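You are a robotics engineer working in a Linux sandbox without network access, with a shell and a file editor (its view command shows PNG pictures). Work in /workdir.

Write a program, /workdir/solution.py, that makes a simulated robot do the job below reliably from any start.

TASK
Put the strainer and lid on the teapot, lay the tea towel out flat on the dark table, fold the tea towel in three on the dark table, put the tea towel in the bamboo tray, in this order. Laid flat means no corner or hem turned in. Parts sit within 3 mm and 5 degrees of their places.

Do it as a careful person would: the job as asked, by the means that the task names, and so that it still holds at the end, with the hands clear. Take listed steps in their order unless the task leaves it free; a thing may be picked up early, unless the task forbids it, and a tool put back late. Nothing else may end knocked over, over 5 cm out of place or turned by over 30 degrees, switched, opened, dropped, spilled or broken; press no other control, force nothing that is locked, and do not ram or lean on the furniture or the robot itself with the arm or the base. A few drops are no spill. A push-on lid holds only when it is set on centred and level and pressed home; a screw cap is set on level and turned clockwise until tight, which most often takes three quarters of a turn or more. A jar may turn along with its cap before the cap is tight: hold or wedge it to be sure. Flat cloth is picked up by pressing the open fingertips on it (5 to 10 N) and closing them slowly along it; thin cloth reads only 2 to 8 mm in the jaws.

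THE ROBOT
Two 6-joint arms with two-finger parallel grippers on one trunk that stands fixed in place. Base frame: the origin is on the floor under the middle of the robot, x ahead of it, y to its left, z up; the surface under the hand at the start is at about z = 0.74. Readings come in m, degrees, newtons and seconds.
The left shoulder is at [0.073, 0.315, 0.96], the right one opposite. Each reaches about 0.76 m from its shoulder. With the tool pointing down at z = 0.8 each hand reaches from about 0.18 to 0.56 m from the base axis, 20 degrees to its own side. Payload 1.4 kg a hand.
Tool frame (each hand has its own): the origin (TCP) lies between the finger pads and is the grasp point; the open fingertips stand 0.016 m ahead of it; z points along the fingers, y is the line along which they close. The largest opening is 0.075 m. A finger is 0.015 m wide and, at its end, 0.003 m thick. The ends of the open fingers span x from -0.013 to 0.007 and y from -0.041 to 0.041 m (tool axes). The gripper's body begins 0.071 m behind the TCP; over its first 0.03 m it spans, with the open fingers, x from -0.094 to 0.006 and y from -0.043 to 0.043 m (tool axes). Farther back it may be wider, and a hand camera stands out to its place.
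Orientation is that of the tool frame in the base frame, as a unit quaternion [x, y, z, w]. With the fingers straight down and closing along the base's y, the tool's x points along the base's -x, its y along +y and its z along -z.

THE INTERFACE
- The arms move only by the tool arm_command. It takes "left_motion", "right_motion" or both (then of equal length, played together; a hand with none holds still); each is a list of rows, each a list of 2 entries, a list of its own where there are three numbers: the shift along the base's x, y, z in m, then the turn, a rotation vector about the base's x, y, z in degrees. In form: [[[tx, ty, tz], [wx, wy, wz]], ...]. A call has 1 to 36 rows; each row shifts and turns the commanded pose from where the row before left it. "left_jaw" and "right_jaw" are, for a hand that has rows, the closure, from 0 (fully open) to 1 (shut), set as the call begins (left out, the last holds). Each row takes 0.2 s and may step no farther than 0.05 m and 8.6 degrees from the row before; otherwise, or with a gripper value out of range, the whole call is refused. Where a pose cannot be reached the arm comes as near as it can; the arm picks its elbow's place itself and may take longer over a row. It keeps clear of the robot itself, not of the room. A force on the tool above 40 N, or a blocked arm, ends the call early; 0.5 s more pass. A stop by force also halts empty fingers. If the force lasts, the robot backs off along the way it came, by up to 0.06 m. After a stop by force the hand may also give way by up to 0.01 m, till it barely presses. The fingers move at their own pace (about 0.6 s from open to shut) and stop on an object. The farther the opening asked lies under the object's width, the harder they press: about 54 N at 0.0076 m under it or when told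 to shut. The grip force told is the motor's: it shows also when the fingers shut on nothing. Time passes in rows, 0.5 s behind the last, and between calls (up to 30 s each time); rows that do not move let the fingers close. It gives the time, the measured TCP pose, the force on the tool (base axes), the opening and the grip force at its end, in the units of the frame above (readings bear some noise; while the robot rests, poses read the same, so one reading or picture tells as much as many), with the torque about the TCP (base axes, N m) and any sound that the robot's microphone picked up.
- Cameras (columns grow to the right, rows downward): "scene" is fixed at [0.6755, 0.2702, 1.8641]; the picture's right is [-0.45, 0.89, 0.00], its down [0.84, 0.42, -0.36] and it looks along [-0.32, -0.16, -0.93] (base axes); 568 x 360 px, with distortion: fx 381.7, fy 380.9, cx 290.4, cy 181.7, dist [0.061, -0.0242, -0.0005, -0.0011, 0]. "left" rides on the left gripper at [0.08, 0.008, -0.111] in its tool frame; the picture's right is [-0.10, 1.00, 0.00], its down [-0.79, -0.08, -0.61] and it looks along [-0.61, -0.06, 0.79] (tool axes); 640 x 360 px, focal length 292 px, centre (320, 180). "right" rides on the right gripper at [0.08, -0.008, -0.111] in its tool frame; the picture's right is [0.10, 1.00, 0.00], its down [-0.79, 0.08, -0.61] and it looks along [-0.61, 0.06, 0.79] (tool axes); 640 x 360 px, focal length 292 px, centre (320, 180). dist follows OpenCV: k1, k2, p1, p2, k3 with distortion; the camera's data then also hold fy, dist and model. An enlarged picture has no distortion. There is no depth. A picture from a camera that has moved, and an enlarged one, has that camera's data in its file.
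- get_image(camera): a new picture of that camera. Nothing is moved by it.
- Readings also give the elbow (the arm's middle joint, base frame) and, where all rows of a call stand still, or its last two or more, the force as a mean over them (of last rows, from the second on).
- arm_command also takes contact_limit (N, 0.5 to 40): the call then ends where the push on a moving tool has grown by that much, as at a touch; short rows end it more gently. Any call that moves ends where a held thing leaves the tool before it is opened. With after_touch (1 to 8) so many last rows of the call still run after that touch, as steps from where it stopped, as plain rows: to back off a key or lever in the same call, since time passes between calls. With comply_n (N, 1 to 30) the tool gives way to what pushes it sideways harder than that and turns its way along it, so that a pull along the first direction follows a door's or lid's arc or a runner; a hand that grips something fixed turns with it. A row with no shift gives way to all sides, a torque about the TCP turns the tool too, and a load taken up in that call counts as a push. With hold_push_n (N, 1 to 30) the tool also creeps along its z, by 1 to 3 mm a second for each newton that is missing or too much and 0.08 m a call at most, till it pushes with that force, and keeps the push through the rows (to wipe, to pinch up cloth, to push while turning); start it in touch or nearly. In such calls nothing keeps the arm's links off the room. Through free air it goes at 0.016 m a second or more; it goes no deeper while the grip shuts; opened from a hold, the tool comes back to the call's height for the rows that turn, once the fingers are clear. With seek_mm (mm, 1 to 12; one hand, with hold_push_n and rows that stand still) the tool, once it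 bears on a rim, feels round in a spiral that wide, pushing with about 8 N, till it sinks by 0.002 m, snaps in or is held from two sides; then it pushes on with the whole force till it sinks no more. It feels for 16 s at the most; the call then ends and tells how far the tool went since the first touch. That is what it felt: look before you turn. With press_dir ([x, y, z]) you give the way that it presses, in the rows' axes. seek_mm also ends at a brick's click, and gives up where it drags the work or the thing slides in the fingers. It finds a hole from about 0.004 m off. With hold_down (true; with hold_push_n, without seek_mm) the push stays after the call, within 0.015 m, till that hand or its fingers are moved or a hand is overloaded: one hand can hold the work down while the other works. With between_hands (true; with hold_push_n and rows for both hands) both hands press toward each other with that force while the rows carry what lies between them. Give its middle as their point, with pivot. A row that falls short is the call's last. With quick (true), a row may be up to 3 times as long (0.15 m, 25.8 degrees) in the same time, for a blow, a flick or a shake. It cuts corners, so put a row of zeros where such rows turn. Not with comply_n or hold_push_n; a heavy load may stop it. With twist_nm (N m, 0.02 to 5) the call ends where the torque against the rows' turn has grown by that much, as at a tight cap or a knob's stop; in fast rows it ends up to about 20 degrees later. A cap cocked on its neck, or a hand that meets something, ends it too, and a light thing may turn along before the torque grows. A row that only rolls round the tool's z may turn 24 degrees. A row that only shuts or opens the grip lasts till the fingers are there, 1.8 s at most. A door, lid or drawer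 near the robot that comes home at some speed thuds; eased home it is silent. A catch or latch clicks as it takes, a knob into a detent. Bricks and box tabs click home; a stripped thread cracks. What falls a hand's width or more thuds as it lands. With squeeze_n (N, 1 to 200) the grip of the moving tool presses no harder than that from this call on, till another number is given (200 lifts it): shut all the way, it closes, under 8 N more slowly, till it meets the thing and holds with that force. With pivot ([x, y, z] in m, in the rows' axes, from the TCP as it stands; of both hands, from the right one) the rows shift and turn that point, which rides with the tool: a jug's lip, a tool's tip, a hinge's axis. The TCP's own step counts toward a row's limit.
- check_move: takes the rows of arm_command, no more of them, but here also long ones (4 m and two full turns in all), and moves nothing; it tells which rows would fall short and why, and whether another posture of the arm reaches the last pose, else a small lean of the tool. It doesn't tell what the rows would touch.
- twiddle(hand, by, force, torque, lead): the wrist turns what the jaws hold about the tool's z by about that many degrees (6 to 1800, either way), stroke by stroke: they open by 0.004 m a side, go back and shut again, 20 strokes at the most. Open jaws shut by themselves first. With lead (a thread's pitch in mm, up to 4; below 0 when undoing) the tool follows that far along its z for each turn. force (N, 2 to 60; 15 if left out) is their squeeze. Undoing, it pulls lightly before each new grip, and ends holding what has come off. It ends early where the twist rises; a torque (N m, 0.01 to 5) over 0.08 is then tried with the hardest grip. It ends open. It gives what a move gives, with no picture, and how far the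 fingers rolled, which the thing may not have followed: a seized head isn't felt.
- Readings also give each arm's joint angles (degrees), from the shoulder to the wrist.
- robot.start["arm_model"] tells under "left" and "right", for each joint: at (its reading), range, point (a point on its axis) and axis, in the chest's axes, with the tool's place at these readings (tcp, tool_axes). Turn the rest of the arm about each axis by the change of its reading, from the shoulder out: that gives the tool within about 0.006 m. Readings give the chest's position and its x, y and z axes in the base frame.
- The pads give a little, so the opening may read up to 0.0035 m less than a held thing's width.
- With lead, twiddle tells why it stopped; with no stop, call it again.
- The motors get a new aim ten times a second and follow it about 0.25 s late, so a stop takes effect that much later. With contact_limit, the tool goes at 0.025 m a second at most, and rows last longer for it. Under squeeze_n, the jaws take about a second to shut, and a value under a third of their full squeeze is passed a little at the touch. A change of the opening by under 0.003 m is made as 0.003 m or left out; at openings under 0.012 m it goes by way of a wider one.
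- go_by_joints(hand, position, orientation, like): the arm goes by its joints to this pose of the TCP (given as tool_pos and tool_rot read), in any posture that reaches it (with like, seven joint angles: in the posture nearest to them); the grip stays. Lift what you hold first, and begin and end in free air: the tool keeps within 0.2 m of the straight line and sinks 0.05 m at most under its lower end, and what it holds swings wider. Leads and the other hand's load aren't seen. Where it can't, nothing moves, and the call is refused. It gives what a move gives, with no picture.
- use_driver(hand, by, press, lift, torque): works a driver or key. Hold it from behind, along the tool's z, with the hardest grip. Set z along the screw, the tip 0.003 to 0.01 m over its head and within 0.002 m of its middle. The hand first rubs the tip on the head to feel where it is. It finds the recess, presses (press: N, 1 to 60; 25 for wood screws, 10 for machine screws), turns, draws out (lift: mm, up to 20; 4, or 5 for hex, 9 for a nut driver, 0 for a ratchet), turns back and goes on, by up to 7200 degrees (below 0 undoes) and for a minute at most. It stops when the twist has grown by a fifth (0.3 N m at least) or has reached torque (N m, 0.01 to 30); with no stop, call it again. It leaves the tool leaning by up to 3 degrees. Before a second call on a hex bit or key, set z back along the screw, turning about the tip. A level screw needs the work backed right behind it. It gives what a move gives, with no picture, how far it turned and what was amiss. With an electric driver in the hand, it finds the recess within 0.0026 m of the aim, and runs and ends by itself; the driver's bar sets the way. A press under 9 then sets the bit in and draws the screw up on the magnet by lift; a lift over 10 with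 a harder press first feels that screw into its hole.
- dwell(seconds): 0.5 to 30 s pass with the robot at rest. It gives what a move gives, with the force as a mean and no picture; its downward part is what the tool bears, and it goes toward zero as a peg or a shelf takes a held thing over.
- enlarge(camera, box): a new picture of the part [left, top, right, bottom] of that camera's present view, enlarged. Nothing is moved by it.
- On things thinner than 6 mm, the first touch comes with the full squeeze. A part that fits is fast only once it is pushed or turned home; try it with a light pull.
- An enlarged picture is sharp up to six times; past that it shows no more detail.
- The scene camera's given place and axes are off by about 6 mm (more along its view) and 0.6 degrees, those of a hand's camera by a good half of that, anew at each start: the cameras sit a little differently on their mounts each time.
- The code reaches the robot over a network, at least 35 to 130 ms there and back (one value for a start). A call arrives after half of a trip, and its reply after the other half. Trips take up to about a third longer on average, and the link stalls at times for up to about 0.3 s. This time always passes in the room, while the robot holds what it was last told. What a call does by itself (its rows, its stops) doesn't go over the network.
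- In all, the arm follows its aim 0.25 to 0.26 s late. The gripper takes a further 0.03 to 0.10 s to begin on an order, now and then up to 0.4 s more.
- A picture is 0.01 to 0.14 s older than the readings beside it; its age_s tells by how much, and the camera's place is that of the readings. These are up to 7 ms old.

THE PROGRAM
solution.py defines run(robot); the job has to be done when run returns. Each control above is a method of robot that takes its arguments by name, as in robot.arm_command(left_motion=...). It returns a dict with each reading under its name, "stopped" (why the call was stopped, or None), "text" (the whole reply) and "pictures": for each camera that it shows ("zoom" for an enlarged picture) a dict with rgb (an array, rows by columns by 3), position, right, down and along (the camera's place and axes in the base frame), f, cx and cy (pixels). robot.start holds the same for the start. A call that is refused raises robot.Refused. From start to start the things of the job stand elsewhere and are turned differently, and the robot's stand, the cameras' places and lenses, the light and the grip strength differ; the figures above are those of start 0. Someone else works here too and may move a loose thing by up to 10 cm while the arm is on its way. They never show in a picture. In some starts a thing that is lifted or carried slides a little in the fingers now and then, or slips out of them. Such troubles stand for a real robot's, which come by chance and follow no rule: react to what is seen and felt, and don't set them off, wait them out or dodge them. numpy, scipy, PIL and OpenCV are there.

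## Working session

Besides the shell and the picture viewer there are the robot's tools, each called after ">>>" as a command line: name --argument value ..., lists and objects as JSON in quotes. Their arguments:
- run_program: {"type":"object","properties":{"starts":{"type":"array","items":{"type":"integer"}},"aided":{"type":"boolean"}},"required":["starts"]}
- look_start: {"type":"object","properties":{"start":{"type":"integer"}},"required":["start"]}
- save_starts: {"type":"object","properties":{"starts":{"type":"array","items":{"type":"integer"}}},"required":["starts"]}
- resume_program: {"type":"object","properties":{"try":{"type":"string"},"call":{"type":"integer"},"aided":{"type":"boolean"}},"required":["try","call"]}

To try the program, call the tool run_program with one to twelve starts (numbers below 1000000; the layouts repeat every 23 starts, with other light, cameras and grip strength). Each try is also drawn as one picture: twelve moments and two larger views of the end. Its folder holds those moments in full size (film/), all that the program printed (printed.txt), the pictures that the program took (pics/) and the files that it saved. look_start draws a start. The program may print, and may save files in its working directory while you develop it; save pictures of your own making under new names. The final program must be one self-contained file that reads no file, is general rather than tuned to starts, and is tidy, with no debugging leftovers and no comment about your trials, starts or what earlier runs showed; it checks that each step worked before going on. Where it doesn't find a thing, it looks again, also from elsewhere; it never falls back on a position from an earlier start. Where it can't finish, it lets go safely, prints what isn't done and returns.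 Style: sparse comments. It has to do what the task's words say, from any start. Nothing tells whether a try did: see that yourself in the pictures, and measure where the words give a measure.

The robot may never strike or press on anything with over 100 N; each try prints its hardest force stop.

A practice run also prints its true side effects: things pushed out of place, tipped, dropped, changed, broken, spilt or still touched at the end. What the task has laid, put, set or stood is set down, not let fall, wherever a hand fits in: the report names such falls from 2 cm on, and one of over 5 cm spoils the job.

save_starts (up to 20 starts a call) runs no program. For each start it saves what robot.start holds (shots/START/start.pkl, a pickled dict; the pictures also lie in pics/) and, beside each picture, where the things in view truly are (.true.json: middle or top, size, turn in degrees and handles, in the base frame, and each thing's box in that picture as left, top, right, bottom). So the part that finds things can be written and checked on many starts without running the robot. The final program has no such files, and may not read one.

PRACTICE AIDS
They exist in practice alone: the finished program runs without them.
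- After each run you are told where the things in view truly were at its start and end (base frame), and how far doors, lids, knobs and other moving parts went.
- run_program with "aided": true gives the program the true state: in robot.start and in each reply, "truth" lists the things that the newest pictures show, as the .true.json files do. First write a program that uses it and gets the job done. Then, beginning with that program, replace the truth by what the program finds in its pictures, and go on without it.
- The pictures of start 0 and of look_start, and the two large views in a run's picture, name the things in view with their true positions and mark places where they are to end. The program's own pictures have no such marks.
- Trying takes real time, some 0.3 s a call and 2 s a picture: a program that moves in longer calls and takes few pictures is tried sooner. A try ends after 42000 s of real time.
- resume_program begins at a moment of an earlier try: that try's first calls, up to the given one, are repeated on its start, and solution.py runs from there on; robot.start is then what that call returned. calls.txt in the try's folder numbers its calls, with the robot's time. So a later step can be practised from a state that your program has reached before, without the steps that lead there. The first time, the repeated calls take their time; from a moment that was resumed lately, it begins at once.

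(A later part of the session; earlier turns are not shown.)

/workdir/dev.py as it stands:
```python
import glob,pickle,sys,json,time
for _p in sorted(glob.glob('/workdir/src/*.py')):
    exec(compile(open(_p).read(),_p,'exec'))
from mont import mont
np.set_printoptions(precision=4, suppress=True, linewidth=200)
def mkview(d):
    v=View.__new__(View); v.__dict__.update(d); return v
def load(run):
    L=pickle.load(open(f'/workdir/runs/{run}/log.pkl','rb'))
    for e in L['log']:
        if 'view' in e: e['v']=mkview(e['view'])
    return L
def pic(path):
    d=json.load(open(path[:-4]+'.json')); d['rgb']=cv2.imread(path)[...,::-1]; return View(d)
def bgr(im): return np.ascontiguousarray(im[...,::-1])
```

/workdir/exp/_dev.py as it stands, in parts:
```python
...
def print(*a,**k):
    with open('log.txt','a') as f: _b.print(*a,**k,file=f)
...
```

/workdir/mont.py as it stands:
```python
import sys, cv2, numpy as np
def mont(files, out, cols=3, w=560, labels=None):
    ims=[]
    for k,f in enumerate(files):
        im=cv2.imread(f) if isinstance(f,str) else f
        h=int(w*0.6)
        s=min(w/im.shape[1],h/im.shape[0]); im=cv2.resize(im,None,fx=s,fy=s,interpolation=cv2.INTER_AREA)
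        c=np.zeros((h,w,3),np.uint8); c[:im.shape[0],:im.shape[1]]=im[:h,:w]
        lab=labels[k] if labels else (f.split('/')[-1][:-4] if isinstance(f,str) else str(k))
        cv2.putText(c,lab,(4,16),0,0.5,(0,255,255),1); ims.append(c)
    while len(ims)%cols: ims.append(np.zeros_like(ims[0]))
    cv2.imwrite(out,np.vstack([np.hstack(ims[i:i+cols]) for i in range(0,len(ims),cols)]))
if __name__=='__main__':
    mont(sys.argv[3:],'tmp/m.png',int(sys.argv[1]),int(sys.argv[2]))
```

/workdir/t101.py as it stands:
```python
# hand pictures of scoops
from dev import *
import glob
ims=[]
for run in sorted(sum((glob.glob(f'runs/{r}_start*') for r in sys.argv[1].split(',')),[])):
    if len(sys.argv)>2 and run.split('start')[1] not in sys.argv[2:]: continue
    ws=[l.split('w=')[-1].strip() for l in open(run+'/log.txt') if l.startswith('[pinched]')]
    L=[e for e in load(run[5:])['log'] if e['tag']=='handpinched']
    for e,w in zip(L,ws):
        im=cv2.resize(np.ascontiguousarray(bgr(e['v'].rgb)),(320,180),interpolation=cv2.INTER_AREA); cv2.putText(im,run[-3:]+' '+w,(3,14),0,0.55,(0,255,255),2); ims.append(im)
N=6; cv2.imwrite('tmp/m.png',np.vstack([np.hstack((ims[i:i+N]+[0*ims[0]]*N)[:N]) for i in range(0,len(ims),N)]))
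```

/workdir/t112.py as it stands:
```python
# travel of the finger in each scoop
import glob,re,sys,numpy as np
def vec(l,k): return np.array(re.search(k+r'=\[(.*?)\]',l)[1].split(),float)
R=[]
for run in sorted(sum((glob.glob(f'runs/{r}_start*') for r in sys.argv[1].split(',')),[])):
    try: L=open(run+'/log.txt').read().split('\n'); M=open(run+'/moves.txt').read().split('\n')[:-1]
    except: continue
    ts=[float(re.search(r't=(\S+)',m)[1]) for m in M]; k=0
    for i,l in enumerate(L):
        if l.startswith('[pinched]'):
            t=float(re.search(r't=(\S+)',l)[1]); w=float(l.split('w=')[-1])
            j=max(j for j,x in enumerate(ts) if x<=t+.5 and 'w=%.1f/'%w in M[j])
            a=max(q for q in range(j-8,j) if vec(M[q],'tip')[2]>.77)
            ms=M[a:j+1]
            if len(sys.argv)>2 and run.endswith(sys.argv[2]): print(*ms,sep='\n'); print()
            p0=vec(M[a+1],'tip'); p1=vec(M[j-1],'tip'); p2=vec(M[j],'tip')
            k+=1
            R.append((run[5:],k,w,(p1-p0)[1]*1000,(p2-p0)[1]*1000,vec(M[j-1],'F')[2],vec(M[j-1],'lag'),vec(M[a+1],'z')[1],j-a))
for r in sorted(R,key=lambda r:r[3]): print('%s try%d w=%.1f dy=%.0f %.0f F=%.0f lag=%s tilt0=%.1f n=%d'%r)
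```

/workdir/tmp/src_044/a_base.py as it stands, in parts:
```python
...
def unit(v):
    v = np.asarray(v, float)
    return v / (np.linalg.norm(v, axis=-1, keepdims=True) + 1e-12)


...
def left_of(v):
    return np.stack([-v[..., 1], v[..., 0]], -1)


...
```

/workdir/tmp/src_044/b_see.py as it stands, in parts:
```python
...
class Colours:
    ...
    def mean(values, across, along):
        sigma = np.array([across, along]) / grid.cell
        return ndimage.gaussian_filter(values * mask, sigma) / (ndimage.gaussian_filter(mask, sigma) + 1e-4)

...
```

```bash
cd /workdir; diff <(sed -n '/    def fold(/,/    def finish/p' runs/032_start322/solution.py) <(sed -n '/    def fold(/,/    def finish/p' runs/044_start397/solution.py); grep -n "def send" -A20 runs/032_start322/solution.py | diff - <(grep -n "def send" -A20 runs/044_start397/solution.py) | head -5; python3 t112.py 032 032_start356 | head -8;  python3 t112.py 032 032_start326 | head -6; python3 t112.py 044 044_start410 | head -12
```

```text
3,4c3
<         room, axis = self.room, shape.box()[1]
<         corners = {h: Corner(tip, unit(axis - SIDE[h] * left_of(axis)), 1, True) for h, tip in shape.ends(-axis).items()}
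---
>         room, axis, corners = self.room, shape.box()[1], shape.near_corners()
6c5
<             return
---
>             return False
16,18c15,16
<         far = shape.ends(axis)
<         across = unit(far["left"] - far["right"])
<         if abs(norm(far["left"] - far["right"]) - 0.29) > 0.03:
---
>         far, across = shape.far_hem(axis)
>         if abs(across @ axis) > 0.3 or norm(far - middle - 0.235 * axis) > 0.09:
20c18
<         hem = {h: (far["left"] + far["right"]) / 2 + SIDE[h] * half * across for h in HANDS}
---
>         hem = {h: far + SIDE[h] * half * across for h in HANDS}
23a22
>         return True
27,33c26,34
<         room, axis = self.room, shape.box()[1]
<         free = min(room.on_table(shape.hull).min(), room.off_tray(shape.outline).min(), room.off_things(shape.outline).min())
<         return free > 0 and axis[0] > 0.9 and all(self.access(h, tip + 0.012 * axis) < 2.5 for h, tip in shape.ends(-axis).items())
< 
<     def folded(self, shape, fill=0.87):
<         _, _, length, width = shape.box()
<         return 0.265 < length < 0.325 and 0.122 < width < 0.168 and shape.area > fill * length * width
---
>         room = self.room
>         free = min(room.on_table(shape.hull).min() + 0.008, room.off_tray(shape.outline).min(), room.off_things(shape.outline).min())
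>         return free > 0 and shape.box()[1][0] > 0.9 and len(self.missed) < 3 and self.strain(shape.near_corners()) < 8
> 
>     def folded(self, shape):
>         """Whether the cloth is a rectangle of a third of its size, with the weave on top in order."""
>         _, axis, length, width = shape.box()
>         square = shape.area > (0.82 if self.scoops else 0.87) * length * width
>         return 0.265 < length < 0.325 and 0.122 < width < 0.168 and square and shape.threads(axis).real > 0.27
36c37,47
<         return self.folded(shape, 0.8) and self.room.off_tray(shape.hull).max() < 0.002
---
>         return self.folded(shape) and self.room.off_tray(shape.hull).max() < 0.002
> 
>     def nudge(self, spot, way, distance):
>         """Presses on the folded towel and slides it along."""
>         spots = {"right": (spot, left_of(way), 0.3)}
>         rots = self.planner.grips(spots)[0]
>         if self.planner.travel({"right": (at(spot, self.HOVER), rots["right"])}, jaws={"right": 0.3}):
>             self.grips = rots
>             if self.press(spots, rots):
>                 self.rig.shift({"right": at((distance + 0.006) * way, 0)}, step=0.008)
>             self.release()
38c49
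<     def scoop(self, end, axis):
---
>     def scoop(self, end, axis, gap):
41c52
<         level, gap = tool(bearing(axis) - 90), self.room.off_tray(end)
---
>         level, end = tool(bearing(axis) - 90), end + left_of(axis) * (-0.01, 0, 0.01)[self.scoops % 3]
55,57c66,68
<         rig.move({hand: [pose(-back, 0, tilt), pose(-back, -0.006, tilt, 1)]}, step=0.008)
<         under = [pose(0, -0.006, max(tilt, 32), 1), pose(0.035, -0.006, 45, 1)]
<         rig.move({hand: under}, step=0.005, swing=3, hold_push_n=1, press_dir=[0, 0, -1])
---
>         rig.move({hand: [pose(-back, 0, tilt), pose(-back, -0.006, tilt, 2)]}, step=0.008)
>         under = [pose(0, -0.006, max(tilt, 32), 2), pose(0.035, -0.006, 45, 2)]
>         rig.move({hand: under}, step=0.005, swing=3, hold_push_n=2.5, press_dir=[0, 0, -1])
62c73
<         if rig.width(hand) > (0.0026 if self.scoops < 3 else 0.0012):
---
>         if 0.0028 <= rig.width(hand) < 0.007 or self.scoops > 4 and rig.width(hand) > 0.002:
77,80c88,95
<         middle, axis, length, _ = shape.box()
<         axis = axis * np.sign(axis[1])
<         end, self.scoops = middle - axis * length / 2, self.scoops + 1
<         if not self.scoop(end, axis):
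---
>         room, (middle, axis, length, _) = self.room, shape.box()
>         axis, self.scoops = axis * np.sign(axis[1]), self.scoops + 1
>         end = middle - axis * length / 2
>         gap = min(room.off_tray(end), room.off_things(end) - 0.07)
>         spare = [d for d in np.arange(0.01, 0.055 - gap, 0.005) if room.off_things(shape.outline + d * axis).min() > 0.008]
>         if gap < 0.025 and spare:
>             return self.nudge(middle + 0.06 * axis, axis, spare[-1])
>         if gap < 0.014 or not self.scoop(end, axis, gap):
82c97
<         centre, trail, _ = self.room.tray
---
>         centre, trail, _ = room.tray
157 t=228 n=2 | r tip=[ 0.447 -0.13   0.792] lag=[-3. -3. -3.] z=[-0.1  0.7 -0.7] F=[-8. -0.  3.] w=59.8/0 
158 t=230 n=5 | r tip=[ 0.443 -0.133  0.762] lag=[-0. -1. -8.] z=[-0.1  0.7 -0.7] F=[-4. -0.  5.] w=59.8/0 
159 t=232 n=10 | r tip=[ 0.45  -0.103  0.762] lag=[-11.  17.  -8.] z=[-0.   0.7 -0.7] F=[ 2. -6.  5.] w=59.8/0 
160 t=234 n=2 | r tip=[ 0.439 -0.089  0.754] lag=[ 10. -14.   8.] z=[-0.1  0.7 -0.7] F=[ 1. -1.  2.] w=4.2/53 

032_start366 try2 w=2.0 dy=24 32 F=0 lag=[-3. 10. -3.] tilt0=0.3 n=3
032_start366 try1 w=1.8 dy=29 31 F=1 lag=[-4.  6. -3.] tilt0=0.3 n=3
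032_start356 try1 w=4.2 dy=30 44 F=5 lag=[-11.  17.  -8.] tilt0=0.7 n=3
327 t=563 n=2 | r tip=[ 0.426 -0.19   0.786] lag=[-2. -0. -1.] z=[ 0.   0.6 -0.8] F=[-1. -1.  2.] w=59.5/0 
328 t=565 n=5 | r tip=[ 0.424 -0.19   0.757] lag=[-2. -1. -7.] z=[ 0.   0.6 -0.8] F=[-1. -1.  5.] w=59.4/0 
329 t=567 n=10 | r tip=[ 0.428 -0.15   0.761] lag=[-5.  5. -7.] z=[ 0.   0.7 -0.7] F=[ 2. -2.  4.] w=59.5/0 
330 t=569 n=2 | r tip=[ 0.423 -0.146  0.755] lag=[ 5. -4.  5.] z=[ 0.   0.7 -0.7] F=[-1. -1.  1.] w=4.2/57 

032_start366 try2 w=2.0 dy=24 32 F=0 lag=[-3. 10. -3.] tilt0=0.3 n=3
295 t=494 n=2 | r tip=[ 0.413 -0.131  0.792] lag=[-1.  0. -3.] z=[ 0.1  0.7 -0.7] F=[2. 0. 4.] w=59.6/0 
296 t=496 n=6 | r tip=[ 0.41  -0.132  0.759] lag=[-1. -1. -7.] z=[ 0.1  0.7 -0.7] F=[-1. -0.  5.] w=59.6/0 
297 t=498 n=11 | r tip=[ 0.418 -0.088  0.759] lag=[-5.  4. -8.] z=[ 0.1  0.7 -0.7] F=[-0. -3.  4.] w=59.6/0 
298 t=500 n=2 | r tip=[ 0.413 -0.084  0.753] lag=[ 5. -4.  6.] z=[ 0.1  0.7 -0.7] F=[-0. -1.  2.] w=3.0/50 

546 t=967 n=2 | r tip=[ 0.411 -0.145  0.789] lag=[-2.  1.  0.] z=[ 0.1  0.7 -0.7] F=[ 1. -1.  3.] w=60.3/0 
547 t=969 n=5 | r tip=[ 0.406 -0.145  0.759] lag=[ 0. -0. -7.] z=[ 0.1  0.7 -0.7] F=[-2.  0.  7.] w=60.0/0 
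548 t=972 n=11 | r tip=[ 0.416 -0.103  0.759] lag=[-5.  5. -8.] z=[ 0.1  0.7 -0.7] F=[-1. -2.  5.] w=60.3/0 
549 t=973 n=2 | r tip=[ 0.41  -0.1    0.751] lag=[ 6. -3.  9.] z=[ 0.1  0.7 -0.7] F=[-1. -1.  2.] w=3.0/50 

044_start391 try1 w=0.0 dy=8 8 F=-1 lag=[-6. 32. -6.] tilt0=0.5 n=3
044_start401 try1 w=3.5 dy=27 50 F=8 lag=[-12.  21. -10.] tilt0=0.7 n=3
```

```bash
cd /workdir; python3 t101.py 031,032,043 323 325 328 335 322 326 351 353 356 366 369 371 379 383 375 389 372
```

```text
(no output)
```

View /workdir/tmp/m.png

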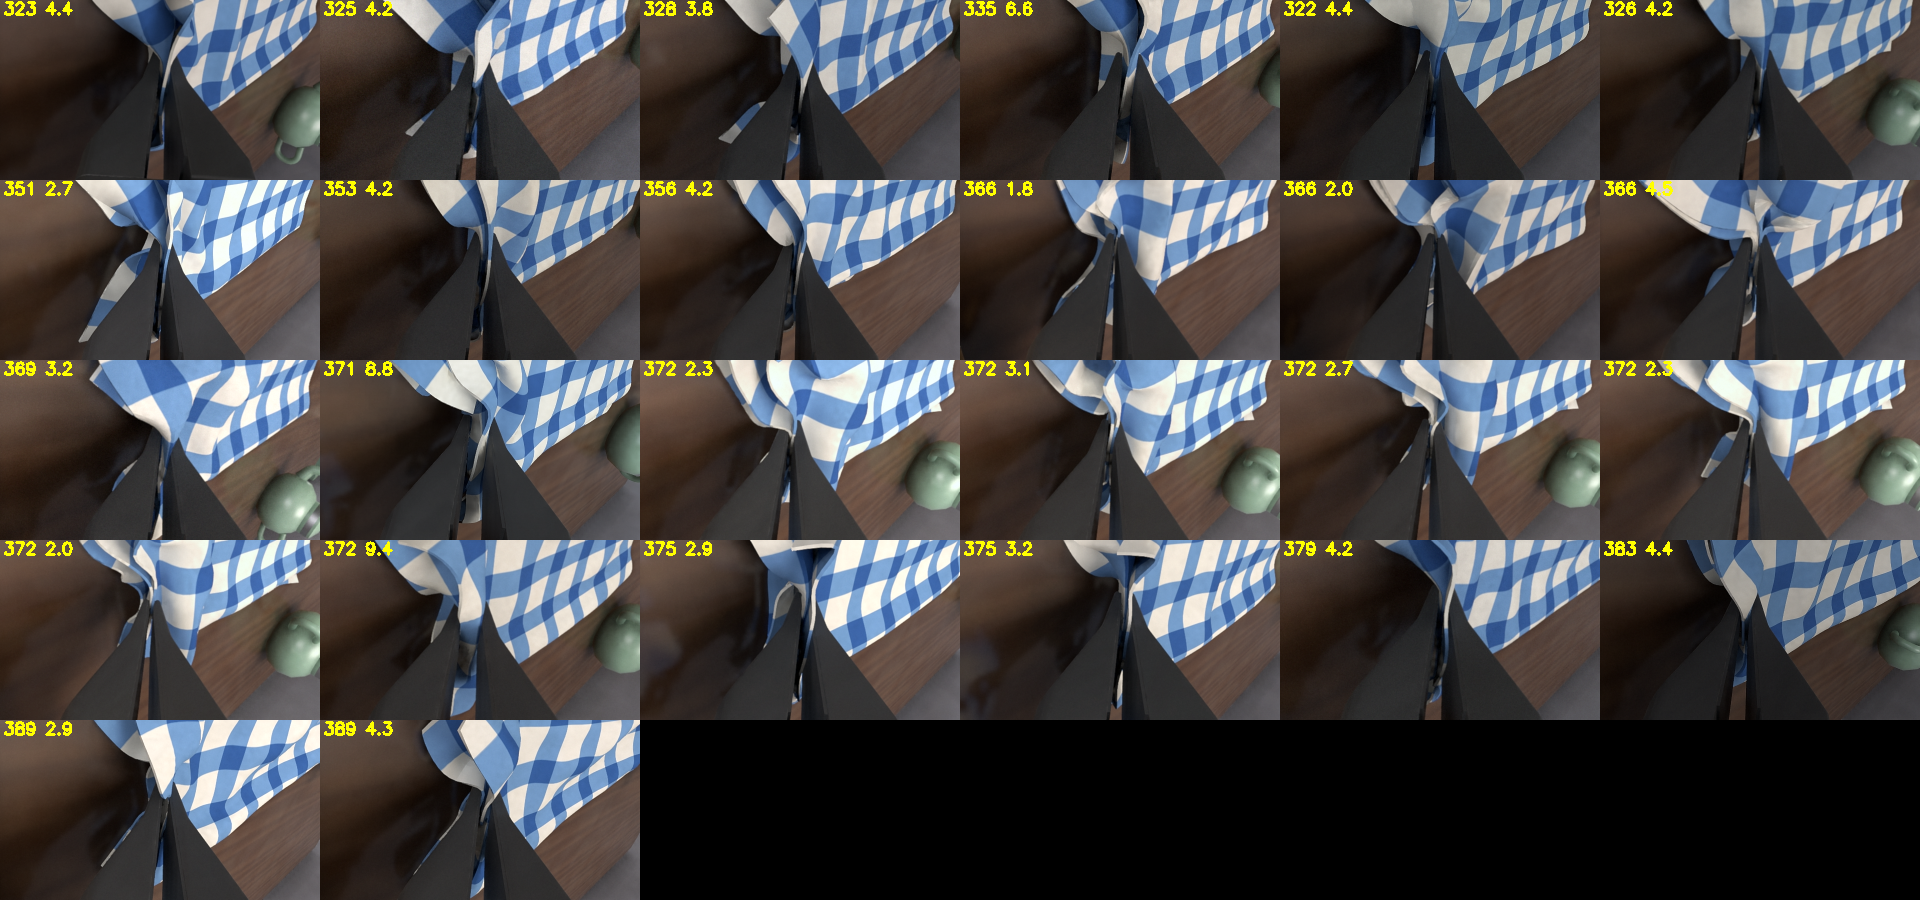

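```bash
cd /workdir; python3 t103.py 044 N && python3 t100.py 044 | cut -c1-400
```

```text
391 [0]21 t 49 D 69 D 66 A [4]112 S 66 A [6]122F FOLD [7]44 xSTOW [8]44 sSTOW [9]42 - | t 386 DONE
393 25 t 47 L 72 S 61 A [4]123F FOLD [5]43 xSTOW [6]43 sSTOW 46 t 55 t! 53 D 73 L [11]111n S 61 A [13]123F FOLD [14]41 xSTOW [15]41 sSTOW [16]39 - | t 640 DONE
396 [0]22 t 57 D 66 t! 53 S 38 t 35 D 59 A [7]115F FOLD [8]42 sSTOW [9]40 - | t 411 DONE
397 21 t 40 D 69 A [3]120F FOLD [4]41 sSTOW 48 t 45 D 48 D 50 A 95 S 61 S 62 S 60 S 61 t 51 D 68 A [16]116 S 62 A [18]120F FOLD [19]40 xSTOW [20]40 xSTOW [21]40 xSTOW [22]40 sSTOW 39 t 35 L 72 D 66 L 88 D 61 A [29]118 S 65 A [31]118 t 63 D 70 D 66 S 50 t 56 D 63 A [38]112 S 67 A 102 t 56 D 65 A [43]112 S 62 A [45]111 S 62 A!! | t 1784 
400 [0]23 t 39 L 46 D 44 S 69 S 59 A [6]121F FOLD [7]119F FOLD [8]42 xSTOW [9]42 sSTOW [10]44 - | t 422 DONE
401 [0]22 t 54 D 68 A 109 S 70 A [5]121F FOLD [6]40 sSTOW [7]41 - | t 339 DONE
404 [0]21 t 45 D 63 D 65 S 63 A [5]120F FOLD [6]40 sSTOW [7]42 - | t 320 DONE
405 [0]22 t 66 D 70 D 69 S 69 A [5]123F FOLD [6]43 sSTOW [7]45 - | t 362 DONE
407 [0]23 t 39 L 82 D 74 S 62 A [5]121F FOLD [6]40 xSTOW [7]39 sSTOW [8]40 - | t 326 DONE
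409 21 t 39 D 68 A 110 S 71 A [5]121Fn S 70 A [7]123F FOLD [8]41 xSTOW [9]40 sSTOW [10]44 - | t 462 DONE
410 20 t 38 L 63 D 70 D 63 D 49 L 44 D 65 A [8]115 S 61 A [10]118F FOLD [11]41 sSTOW 42 t 54 t! 48 D 70 A [16]118 S 61 A [18]115 t 58 D 67 A [21]118 S 65 A [23]120F FOLD [24]41 sSTOW [25]41 - | t 990 DONE
411 [0]21 t 58 D 66 A [3]117n t 54 t 33 D 71 D 57 D 55 D 63 D 52 t 33 L 36 t 54 D 63 D 61 L 56 D 63 t 39 D 52 D 55 D 60 A 110 S 64 t 51 D 65 A [26]121n t?! [27]120 S 65 A [29]119F FOLD [30]40 xSTOW [31]39 sSTOW [32]44 - | t 1197 DONE
```

View /workdir/tmp/m.png

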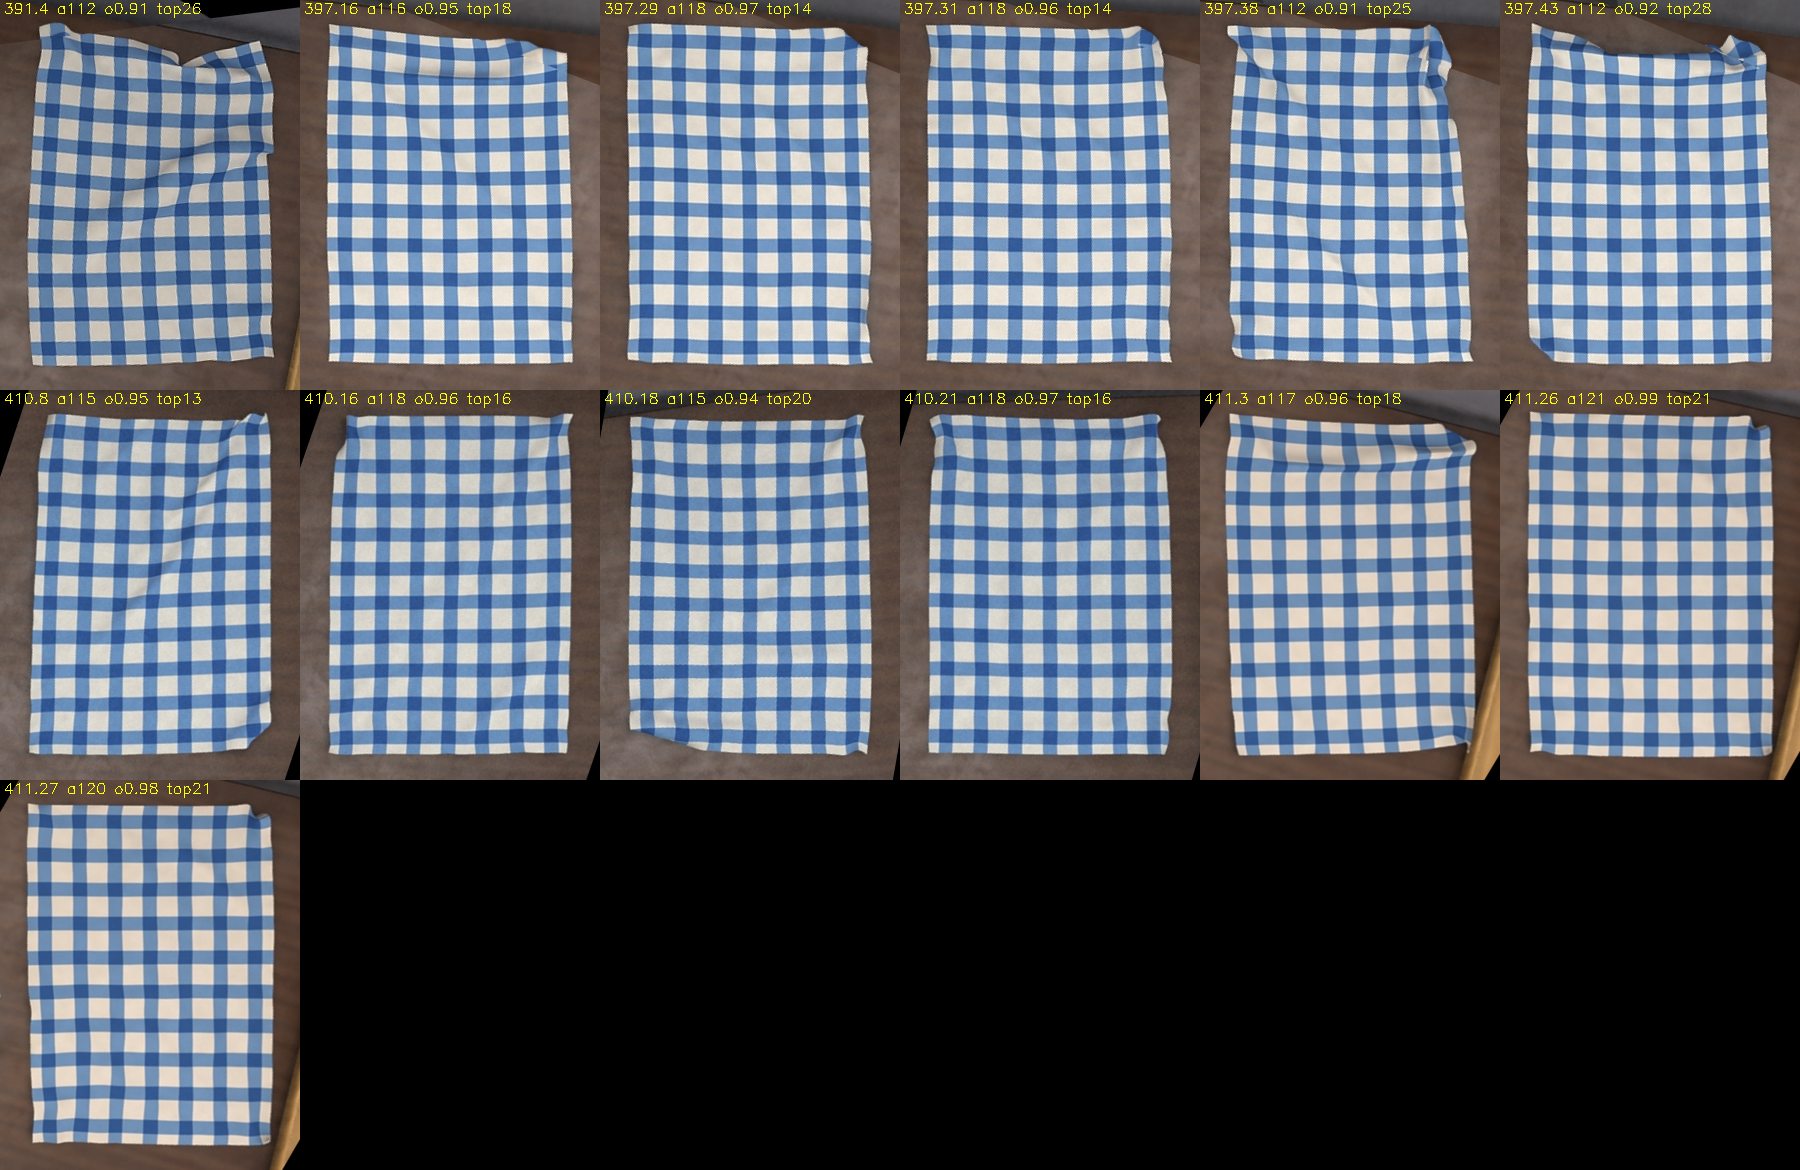

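```bash
cd /workdir; cat > t113.py <<'E'
# true corners of the strip on the table (before the accepted scoop) and in the tray, in the strip's own frame
from dev import *
import glob
def rel(t):
    c=np.array(t['corners'])[:,:2]; o=np.array(t['own_corners'])[:,:2]; m=c.mean(0)
    e=[c[1]-c[0],c[2]-c[1]]; a=unit(max(e,key=norm)); L,W=sorted(map(norm,e))[::-1]
    p=np.c_[(o-m)@a,(o-m)@left_of(a)]
    d=np.c_[L/2-abs(p[:,0]),W/2-abs(p[:,1])]*1000
    return f"{L*1000:.0f}x{W*1000:.0f} o{t['lies_open']} top{(t['top_z']-.74)*1000:.0f} "+' '.join('(%2.0f,%2.0f)'%tuple(x) for x in d)+' z'+str(((np.array(t['own_corners'])[:,2]-.74)*1000).round().astype(int))
for run in sorted(sum((glob.glob(f'runs/{r}_start*') for r in sys.argv[1].split(',')),[])):
    L=load(run[5:])['log']
    for i,e in enumerate(L):
        if e['tag']=='~hung':
            before=[x for x in L[:i] if x['tag']=='look'][-1]; after=([x for x in L[i:] if x['tag']=='look'] or [before])[0]
            if before.get('truth'): print(run[-3:],rel(before['truth']),'=>',rel(after['truth']))
E
python3 t113.py 031,032,043,044
```

```text
323 292x149 o0.37 top21 ( 5,23) ( 8,13) ( 1,-0) (-1,-0) z[ 6 21  3  3] => 292x149 o0.37 top21 ( 5,23) ( 8,13) ( 1,-0) (-1,-0) z[ 6 21  3  3]
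325 293x147 o0.37 top20 (-1,-0) ( 1,-0) ( 7,11) ( 8, 8) z[ 2  4 20 18] => 298x132 o0.34 top27 (-1,-0) ( 3, 1) ( 8,-1) ( 7,24) z[10  7 26 17]
328 293x147 o0.36 top21 ( 3,15) ( 3,14) (-1,-0) ( 1,-0) z[18  7  5  1] => 285x152 o0.37 top28 (-7,33) (-3,25) ( 3, 4) (-14,25) z[18 21 10 10]
335 289x147 o0.35 top25 (-1,-0) ( 1,-0) (17,17) ( 4,15) z[ 6  6 25 14] => 291x146 o0.36 top29 (-1, 8) ( 3, 2) (21,11) (-8,30) z[11 11 29 19]
322 292x133 o0.34 top21 (-1, 0) ( 1, 0) (-2,10) ( 9, 3) z[ 4  1 16 17] => 298x148 o0.36 top25 (-10,25) (19,12) ( 1,10) ( 6,22) z[ 9 10 20 18]
326 289x147 o0.36 top20 ( 1,-0) (-1,-0) (11, 1) (-2, 3) z[ 6  5 20 11] => 293x130 o0.35 top27 ( 1,-3) (-1,-3) ( 3,-8) ( 5,12) z[12  7 24 22]
351 297x145 o0.37 top18 ( 5,-5) ( 0, 0) (11,15) ( 3,30) z[ 2  1  5 11] => 338x180 o0.38 top34 (-23,21) (128,77) (23,21) (29,75) z[26 18  8 10]
353 292x132 o0.34 top25 (-1,-3) ( 1,-3) ( 4, 5) ( 0,-2) z[ 2  1 25 19] => 297x143 o0.34 top34 (-4, 6) ( 4,17) (17,-2) (-8,31) z[ 7  7 34 23]
356 287x143 o0.36 top18 (-4,-1) ( 4,-1) ( 8,14) (-7, 8) z[ 1 12  4  6] => 295x143 o0.33 top29 (-2, 9) ( 2, 9) ( 7,40) ( 4,-1) z[ 7 16  7  9]
366 289x134 o0.33 top31 ( 1, 1) (-1, 1) ( 5,10) (11,17) z[ 6  1  8 11] => 263x150 o0.32 top40 (-11,33) (23, 1) (-7,11) (39,-1) z[14  9 12 30]
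369 290x135 o0.34 top29 ( 1,-3) (-1,-3) ( 7, 3) (-1,15) z[ 3 12 10 10] => 293x129 o0.32 top35 (57,18) ( 9,10) (-6,-1) ( 6,-1) z[ 7 23  7 16]
371 294x130 o0.35 top24 (-1,-5) ( 1,-5) (13,-1) (11, 8) z[ 2  7 24  7] => 296x145 o0.35 top33 (-6,19) ( 6,22) (17,-1) ( 8,49) z[10 10 28 14]
372 255x146 o0.31 top33 (-9, 9) ( 7,19) (-19,26) (-6, 1) z[14  1 17  7] => 291x174 o0.36 top37 (-20,-9) (139,64) ( 1,33) ( 3,50) z[29  7 10 26]
372 298x132 o0.34 top19 (16,-5) ( 3, 3) ( 0,-1) ( 2,-3) z[14  5  1  1] => 258x160 o0.36 top55 (25,58) (-40,49) (36,32) (-30,-15) z[27  9  7  1]
375 291x143 o0.36 top22 ( 1,-1) (-1,-1) ( 6, 9) ( 0,26) z[10  2 12  7] => 284x147 o0.35 top38 ( 5, 6) (-11,21) (-6,27) (-1,30) z[11  8 18 24]
376 289x121 o0.34 top56 (-1,-2) ( 1,-2) (27,-20) (49,-13) z[ 1  6  7 23] => 290x128 o0.34 top51 ( 6, 2) (-8,-4) (44,-14) (10, 9) z[ 8  7 27 29]
379 289x146 o0.36 top18 (-1,-0) ( 1,-0) ( 4,14) (-5,27) z[6 7 4 8] => 279x151 o0.35 top34 (-16,28) ( 4, 5) (-8,27) (-8,32) z[17  7 18 12]
383 293x133 o0.33 top33 (-1,-0) ( 1,-0) ( 9, 0) (-1, 2) z[ 5  2 15 16] => 294x131 o0.34 top28 (13, 8) (17, 3) ( 6,-3) (-5,12) z[ 7  7 21 19]
385 293x132 o0.33 top35 (14, 1) (21,27) ( 1, 1) (-1, 1) z[17 21  2  5] => 266x148 o0.32 top35 (15, 1) (13,42) ( 3,45) (-21,55) z[30 10  7  7]
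388 289x149 o0.37 top19 (-1, 0) ( 1, 0) ( 3,11) (-4,19) z[3 1 4 5] => 296x135 o0.35 top29 (-3, 2) ( 3, 2) ( 6,-2) (-0,23) z[ 7  7 19 10]
389 292x129 o0.33 top24 (13,-7) (-1,-3) (-1,-1) ( 1,-1) z[10 18  2  4] => 293x147 o0.34 top31 ( 5,17) (-2,20) (-4,23) ( 5, 7) z[22 17  7  8]
390 281x121 o0.33 top27 ( 1,17) (-0,-1) (-5,-7) (-3,11) z[13  9  1 12] => 297x144 o0.35 top26 (17,12) (-6,34) ( 3,-3) (31,52) z[19 13  7  7]
391 291x146 o0.36 top22 (-1,-0) ( 1,-0) ( 2,13) ( 1,12) z[ 2  8 17  7] => 295x143 o0.35 top29 ( 7,26) (13, 9) (11,-3) (-2,34) z[12 11 27  7]
393 297x133 o0.35 top23 ( 9,15) ( 7,23) (-2,-4) ( 2,-4) z[18  3  2  5] => 297x163 o0.39 top28 (17,-16) ( 4,48) (-3, 5) ( 3, 5) z[13 23  9 11]
393 294x134 o0.33 top29 ( 5, 1) (-0,17) (-2, 1) ( 2, 1) z[27 13  5  7] => 295x130 o0.33 top38 (-3,-3) ( 2, 9) (-1, 3) ( 1, 3) z[28 25 10 10]
396 289x133 o0.35 top25 (-1,-4) ( 1,-4) ( 7,13) ( 6,15) z[ 4  1 16  4] => 293x137 o0.34 top36 ( 4,-2) (-4,16) (13, 7) (12,42) z[ 8  7 29 10]
397 294x133 o0.35 top26 (-0,-4) ( 0,-4) (12, 8) (-3, 1) z[ 1  1 26  9] => 271x229 o0.4 top34 (-37,-25) (130,108) (-30,84) ( 8,70) z[5 7 8 9]
397 292x125 o0.33 top51 (-8,-6) ( 8,-6) (79, 7) (-0, 7) z[ 1  1 14 10] => 271x123 o0.33 top49 (-60, 9) (121,19) (82,25) (99,-16) z[27 16 30  9]
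400 293x151 o0.35 top20 (13,-6) ( 3,19) (18,-5) (-16,34) z[4 7 2 1] => 294x157 o0.36 top28 (12, 0) (-4,27) (36, 0) (-20,70) z[23 16  9  7]
401 291x134 o0.34 top26 ( 1, 0) (-1, 1) (22, 0) ( 3, 6) z[ 4  3 19 26] => 299x132 o0.34 top29 ( 3,-2) (30,-3) (-0, 2) (19,-12) z[11  7 25 19]
404 292x118 o0.34 top36 (10,-22) ( 3,26) ( 3,-7) (-7, 0) z[13 24  4  1] => 296x143 o0.34 top35 ( 6,-7) ( 1,23) (12,24) (-5,27) z[23 19  7  8]
405 299x146 o0.35 top21 ( 7, 1) (12,-2) ( 5, 0) ( 2,16) z[15  4  3  1] => 298x154 o0.36 top27 ( 7,-5) ( 4,14) ( 8, 4) (-3,25) z[12  7  7  7]
407 292x130 o0.33 top26 (14,-7) ( 3,25) ( 0,-1) (-0,-1) z[23  5  3  3] => 291x132 o0.33 top38 ( 5, 0) (11,39) ( 8,62) (-4,27) z[29 22  7  8]
409 292x125 o0.33 top22 (-2,-2) (-2, 7) (12,-2) ( 2, 0) z[ 3  1 10 13] => 299x147 o0.36 top23 ( 1,12) (-0,24) (15, 1) (-8,27) z[ 7 10 15 12]
410 292x131 o0.34 top27 ( 8,-1) ( 4,-7) (-1,-4) ( 1,-4) z[27 12  1  1] => 284x197 o0.35 top36 ( 8,48) (-5,75) (116,29) ( 8,-13) z[30  7  7 10]
410 296x134 o0.34 top25 (-1,-4) ( 3,-3) (22, 3) ( 7,-8) z[ 4  1 25  3] => 296x152 o0.35 top35 (17, 2) (-11,58) (11,14) ( 4,21) z[ 9  8 33  7]
411 290x115 o0.32 top26 (10,-8) ( 7,11) (18,-20) ( 6,13) z[4 6 5 1] => 287x154 o0.35 top33 (14,12) (-10,36) (-5,33) ( 8,14) z[13 11  7  7]
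```

```bash
cd /workdir; cat exp/_res.py; echo ------; cat exp/_scoop.py; echo ------; cat exp/e25.py; cat build.py; grep -n "pinched\|hung" runs/044_start407/log.txt runs/044_start400/log.txt runs/043_start369/log.txt runs/044_start396/log.txt; ls shots | tr '\n' ' '
```

```text
import os as _os, glob as _glob
def resumed(robot,run):
    L=_pk.load(open(f'/workdir/runs/{run}/log.pkl','rb')); start=dict(L['start']); start['pictures']=_pk.load(open(f'/workdir/shots/{run[9:]}/start.pkl','rb'))['pictures']
    class P:
        def __getattr__(s,n): return start if n=='start' else getattr(robot,n)
    rig=Rig(P()); rig.call('dwell',seconds=0.5); rig.settle()
    room=Room(); room.__dict__.update([e for e in L['log'] if 'room' in e][0]['room']); planner=Planner(rig,room)
    f=sorted(_glob.glob(f'/workdir/runs/*{run[3:]}/cal.pkl'))
    if f:
        c=_pk.load(open(f[0],'rb')); rig.mount=c['mount']; rig.ground.__dict__.update(c['ground'])
        for h in HANDS: rig.drift[h].__dict__.update(c[h])
    else:
        rig.rise(); rig.calibrate()
        c=dict(mount=rig.mount,ground=dict(grain=rig.ground.grain),**{h:{k:v for k,v in rig.drift[h].__dict__.items() if k!='arm'} for h in HANDS})
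        _pk.dump(c,open('cal.pkl','wb'))
    return rig,room,planner,Towel(rig,room,planner)
def job(jobs,first):
    """by the number of finished tries from number first on"""
    k=len({f.split('/')[-2][:3] for f in _glob.glob('/workdir/runs/*/log.pkl') if int(f.split('/')[-2][:3])>=first})
    print('JOB',k,jobs[k%len(jobs)],_time.strftime('%H:%M:%S')); return jobs[k%len(jobs)]
------

SCOOPS=[(45,45,1,1),(45,45,3,3),(25,45,2,2),(58,58,2,2),(33,33,3,1),(15,35,2,2)]
def try_scoop(T,end,axis,k):
    rig,hand=T.rig,'right'; t0,t1,f0,f1=SCOOPS[k]
    level,gap=tool(bearing(axis)-90),T.room.off_tray(end)
    back,tilt=np.interp(gap,[0.015,0.03],[0.007,0.014]),min(t0,np.interp(gap,[0.02,0.052,.07],[20,45,58]))
    def pose(along,z,tilt,force=0):
        rot=turn(at(-tilt*left_of(axis),0))@level
        pos=at(end+along*axis,TABLE+z)+rot@[0,0.033*np.sign(rot[2,1]),-TIP]
        return pos-rig.arms[hand].give(pos,rot,force*UP),rot
    pos,rot=pose(-back,0.09,tilt)
    if not T.planner.travel({hand:(pos+TIP*rot[:,2],rot)},jaws={hand:0.2}): print('SCOOP',k,'unreachable'); return
    rig.sight(hand); rig.move({hand:[pose(-back,0.026,tilt)]},step=0.04); rig.settle([hand])
    rig.move({hand:[pose(-back,0,tilt),pose(-back,-0.006,tilt,f0)]},step=0.008); F0=rig.force(hand)[2]; p0=rig.tip(hand)
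    mid=t0 if t0<=tilt else max(tilt,32)
    r=rig.move({hand:[pose(0.005,-0.006,mid,f0),pose(0.035,-0.006,t1,f0)]},step=0.005,swing=3,hold_push_n=f1,press_dir=[0,0,-1])
    rig.settle([hand]); F1=rig.force(hand)[2]; p1=rig.tip(hand); rig.jaws({hand:1},rows=2)
    print('SCOOP',k,'w=%.1f'%(rig.width(hand)*1000),'gap %.0f tilt %.0f F %.0f %.0f went %.0f'%(gap*1000,tilt,F0,F1,(p1-p0)[:2]@axis*1000),'STOP' if r else '')
    keep(rig,'handscoop',rig.look(hand,[160,90,480,270]),k=k,w=rig.width(hand))
    T.slide_out(axis,0.035+back/2,0.2)
def scoop_tests(T,ks):
    for k in ks:
        shape=T.find()
        if not T.folded(shape): return
        middle,axis,length,_=shape.box(); axis=axis*np.sign(axis[1]); try_scoop(T,middle-axis*length/2,axis,k)
------
JOBS=['032_start326','032_start334']
for _n in ('lay_end','lay_peaks','scoop','turn_over'): _trace(Towel,_n)
def air(T,tag):
    rig=T.rig; p=np.mean([rig.tip(h) for h in T.grips],0)
    pts=np.array([[p[0]+a,p[1]+b,z] for a in(-.05,.05) for b in(-.17,.17) for z in(TABLE,TABLE+.1)])
    keep(rig,'hand',rig.close_up('scene',pts))
def rub(T,hand,a,b,anchor):
    rig=T.rig; line=unit(b-a); o=OTHER[hand]
    spots={hand:(a,line,.9),o:(anchor,left_of(line),.5)}
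    rots,cost=T.planner.grips(spots); print('rub',hand,a.round(3),b.round(3),'cost',round(cost,1))
    T.corners={h:Corner(s[0],line,1,False) for h,s in spots.items()}
    T.planner.travel({h:(at(s[0],T.HOVER),rots[h]) for h,s in spots.items()},jaws={h:s[2] for h,s in spots.items()})
    for h in spots: rig.sight(h)
    T.press({o:spots[o]},rots)
    rig.move({hand:[(at(a,TABLE+.022)-TIP*rots[hand][:,2],rots[hand])]},jaws={hand:.9}); rig.settle([hand])
    rig.move({hand:[(at(a,TABLE-.008)-TIP*rots[hand][:,2],rots[hand])]},step=.008); rep(rig,'down',[hand])
    rig.shift({hand:at(b-a,0)},step=.006); rep(rig,'rubbed',[hand])
    rig.settle(spots); rig.shift({h:.05*UP for h in spots},step=.025)
def relay(T,shape):
    pick={h:min(shape.box_corners(),key=lambda c:c.tip[0]-SIDE[h]*c.tip[1]) for h in HANDS}
    if not T.pinch(pick): return
    T.spread(False,0,False); shape=T.find()
    pick={h:min(shape.corners,key=lambda c:-c.tip[0]-SIDE[h]*c.tip[1]) for h in HANDS}
    if not T.pinch(pick): return
    hang=T.hang
    def slow(*a):
        span=hang(*a); air(T,'hung')
        for s in (15,30,30): T.rig.call('dwell',seconds=s); air(T,'later')
        return span
    T.hang=slow; T.spread(True,0,False); T.hang=hang
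def test(robot):
    J=job(JOBS,41); rig,room,planner,T=resumed(robot,J); rig.jaws({'left':0},squeeze_n=200)
    shape=T.find()
    if J.endswith('334'):
        p,inward=min(shape.frame(),key=lambda c:c[0][0]-c[0][1]); ax=shape.box()[1]
        rub(T,'left',p+.075*inward,p,p+.27*inward); shape=T.find()
        if not shape.flat():
            p,inward=min(shape.frame(),key=lambda c:c[0][0]-c[0][1]); q=p+.015*ax
            rub(T,'left',q-.08*left_of(ax),q,q-.255*left_of(ax)); shape=T.find()
    if not shape.flat(): relay(T,shape); shape=T.find()
    if shape.area>.11: T.fold(shape); scoop_tests(T,[1,2,3,4,5,0]*2)
run=guarded(test)
import sys,glob
files=sorted(glob.glob('src/*.py'))+(['exp/_dev.py']+sys.argv[1:] if len(sys.argv)>1 else [])
open('solution.py','w').write(''.join(open(f).read() for f in files))
compile(open('solution.py').read(),'solution.py','exec')
runs/044_start407/log.txt:93:[pinched] t=287.6  | r: [ 0.431 -0.047  0.753] F=[-1. -1.  2.] w=2.2
runs/044_start407/log.txt:99:[pinched] t=307.7  | r: [ 0.424 -0.063  0.753] F=[-3. -1.  3.] w=3.0
runs/044_start407/log.txt:101:[hung] t=315.0  | r: [ 0.626 -0.396  1.048] F=[-3.  1. -2.] w=3.0
runs/044_start400/log.txt:118:[pinched] t=382.6  | r: [ 0.436 -0.104  0.752] F=[-1. -2.  2.] w=2.2
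runs/044_start400/log.txt:124:[pinched] t=401.8  | r: [ 0.419 -0.136  0.75 ] F=[ 0. -2.  2.] w=4.1
runs/044_start400/log.txt:126:[hung] t=409.0  | r: [ 0.663 -0.347  1.051] F=[-2.  0. -1.] w=3.7
runs/043_start369/log.txt:140:[pinched] t=454.2  | r: [ 0.45  -0.205  0.747] F=[ 1. -2.  3.] w=3.2
runs/043_start369/log.txt:142:[hung] t=462.3  | r: [ 0.667 -0.411  1.037] F=[-3.  1. -1.] w=3.2
runs/044_start396/log.txt:125:[pinched] t=393.1  | r: [ 0.447 -0.097  0.747] F=[ 1. -2.  3.] w=3.4
runs/044_start396/log.txt:127:[hung] t=400.7  | r: [ 0.605 -0.329  1.038] F=[-3.  1. -1.] w=3.4
0 1 10 11 12 13 14 15 16 17 18 19 2 20 21 22 23 24 25 26 27 28 29 3 30 31 32 326 33 334 34 35 36 37 38 39 4 5 6 7 8 9 
```

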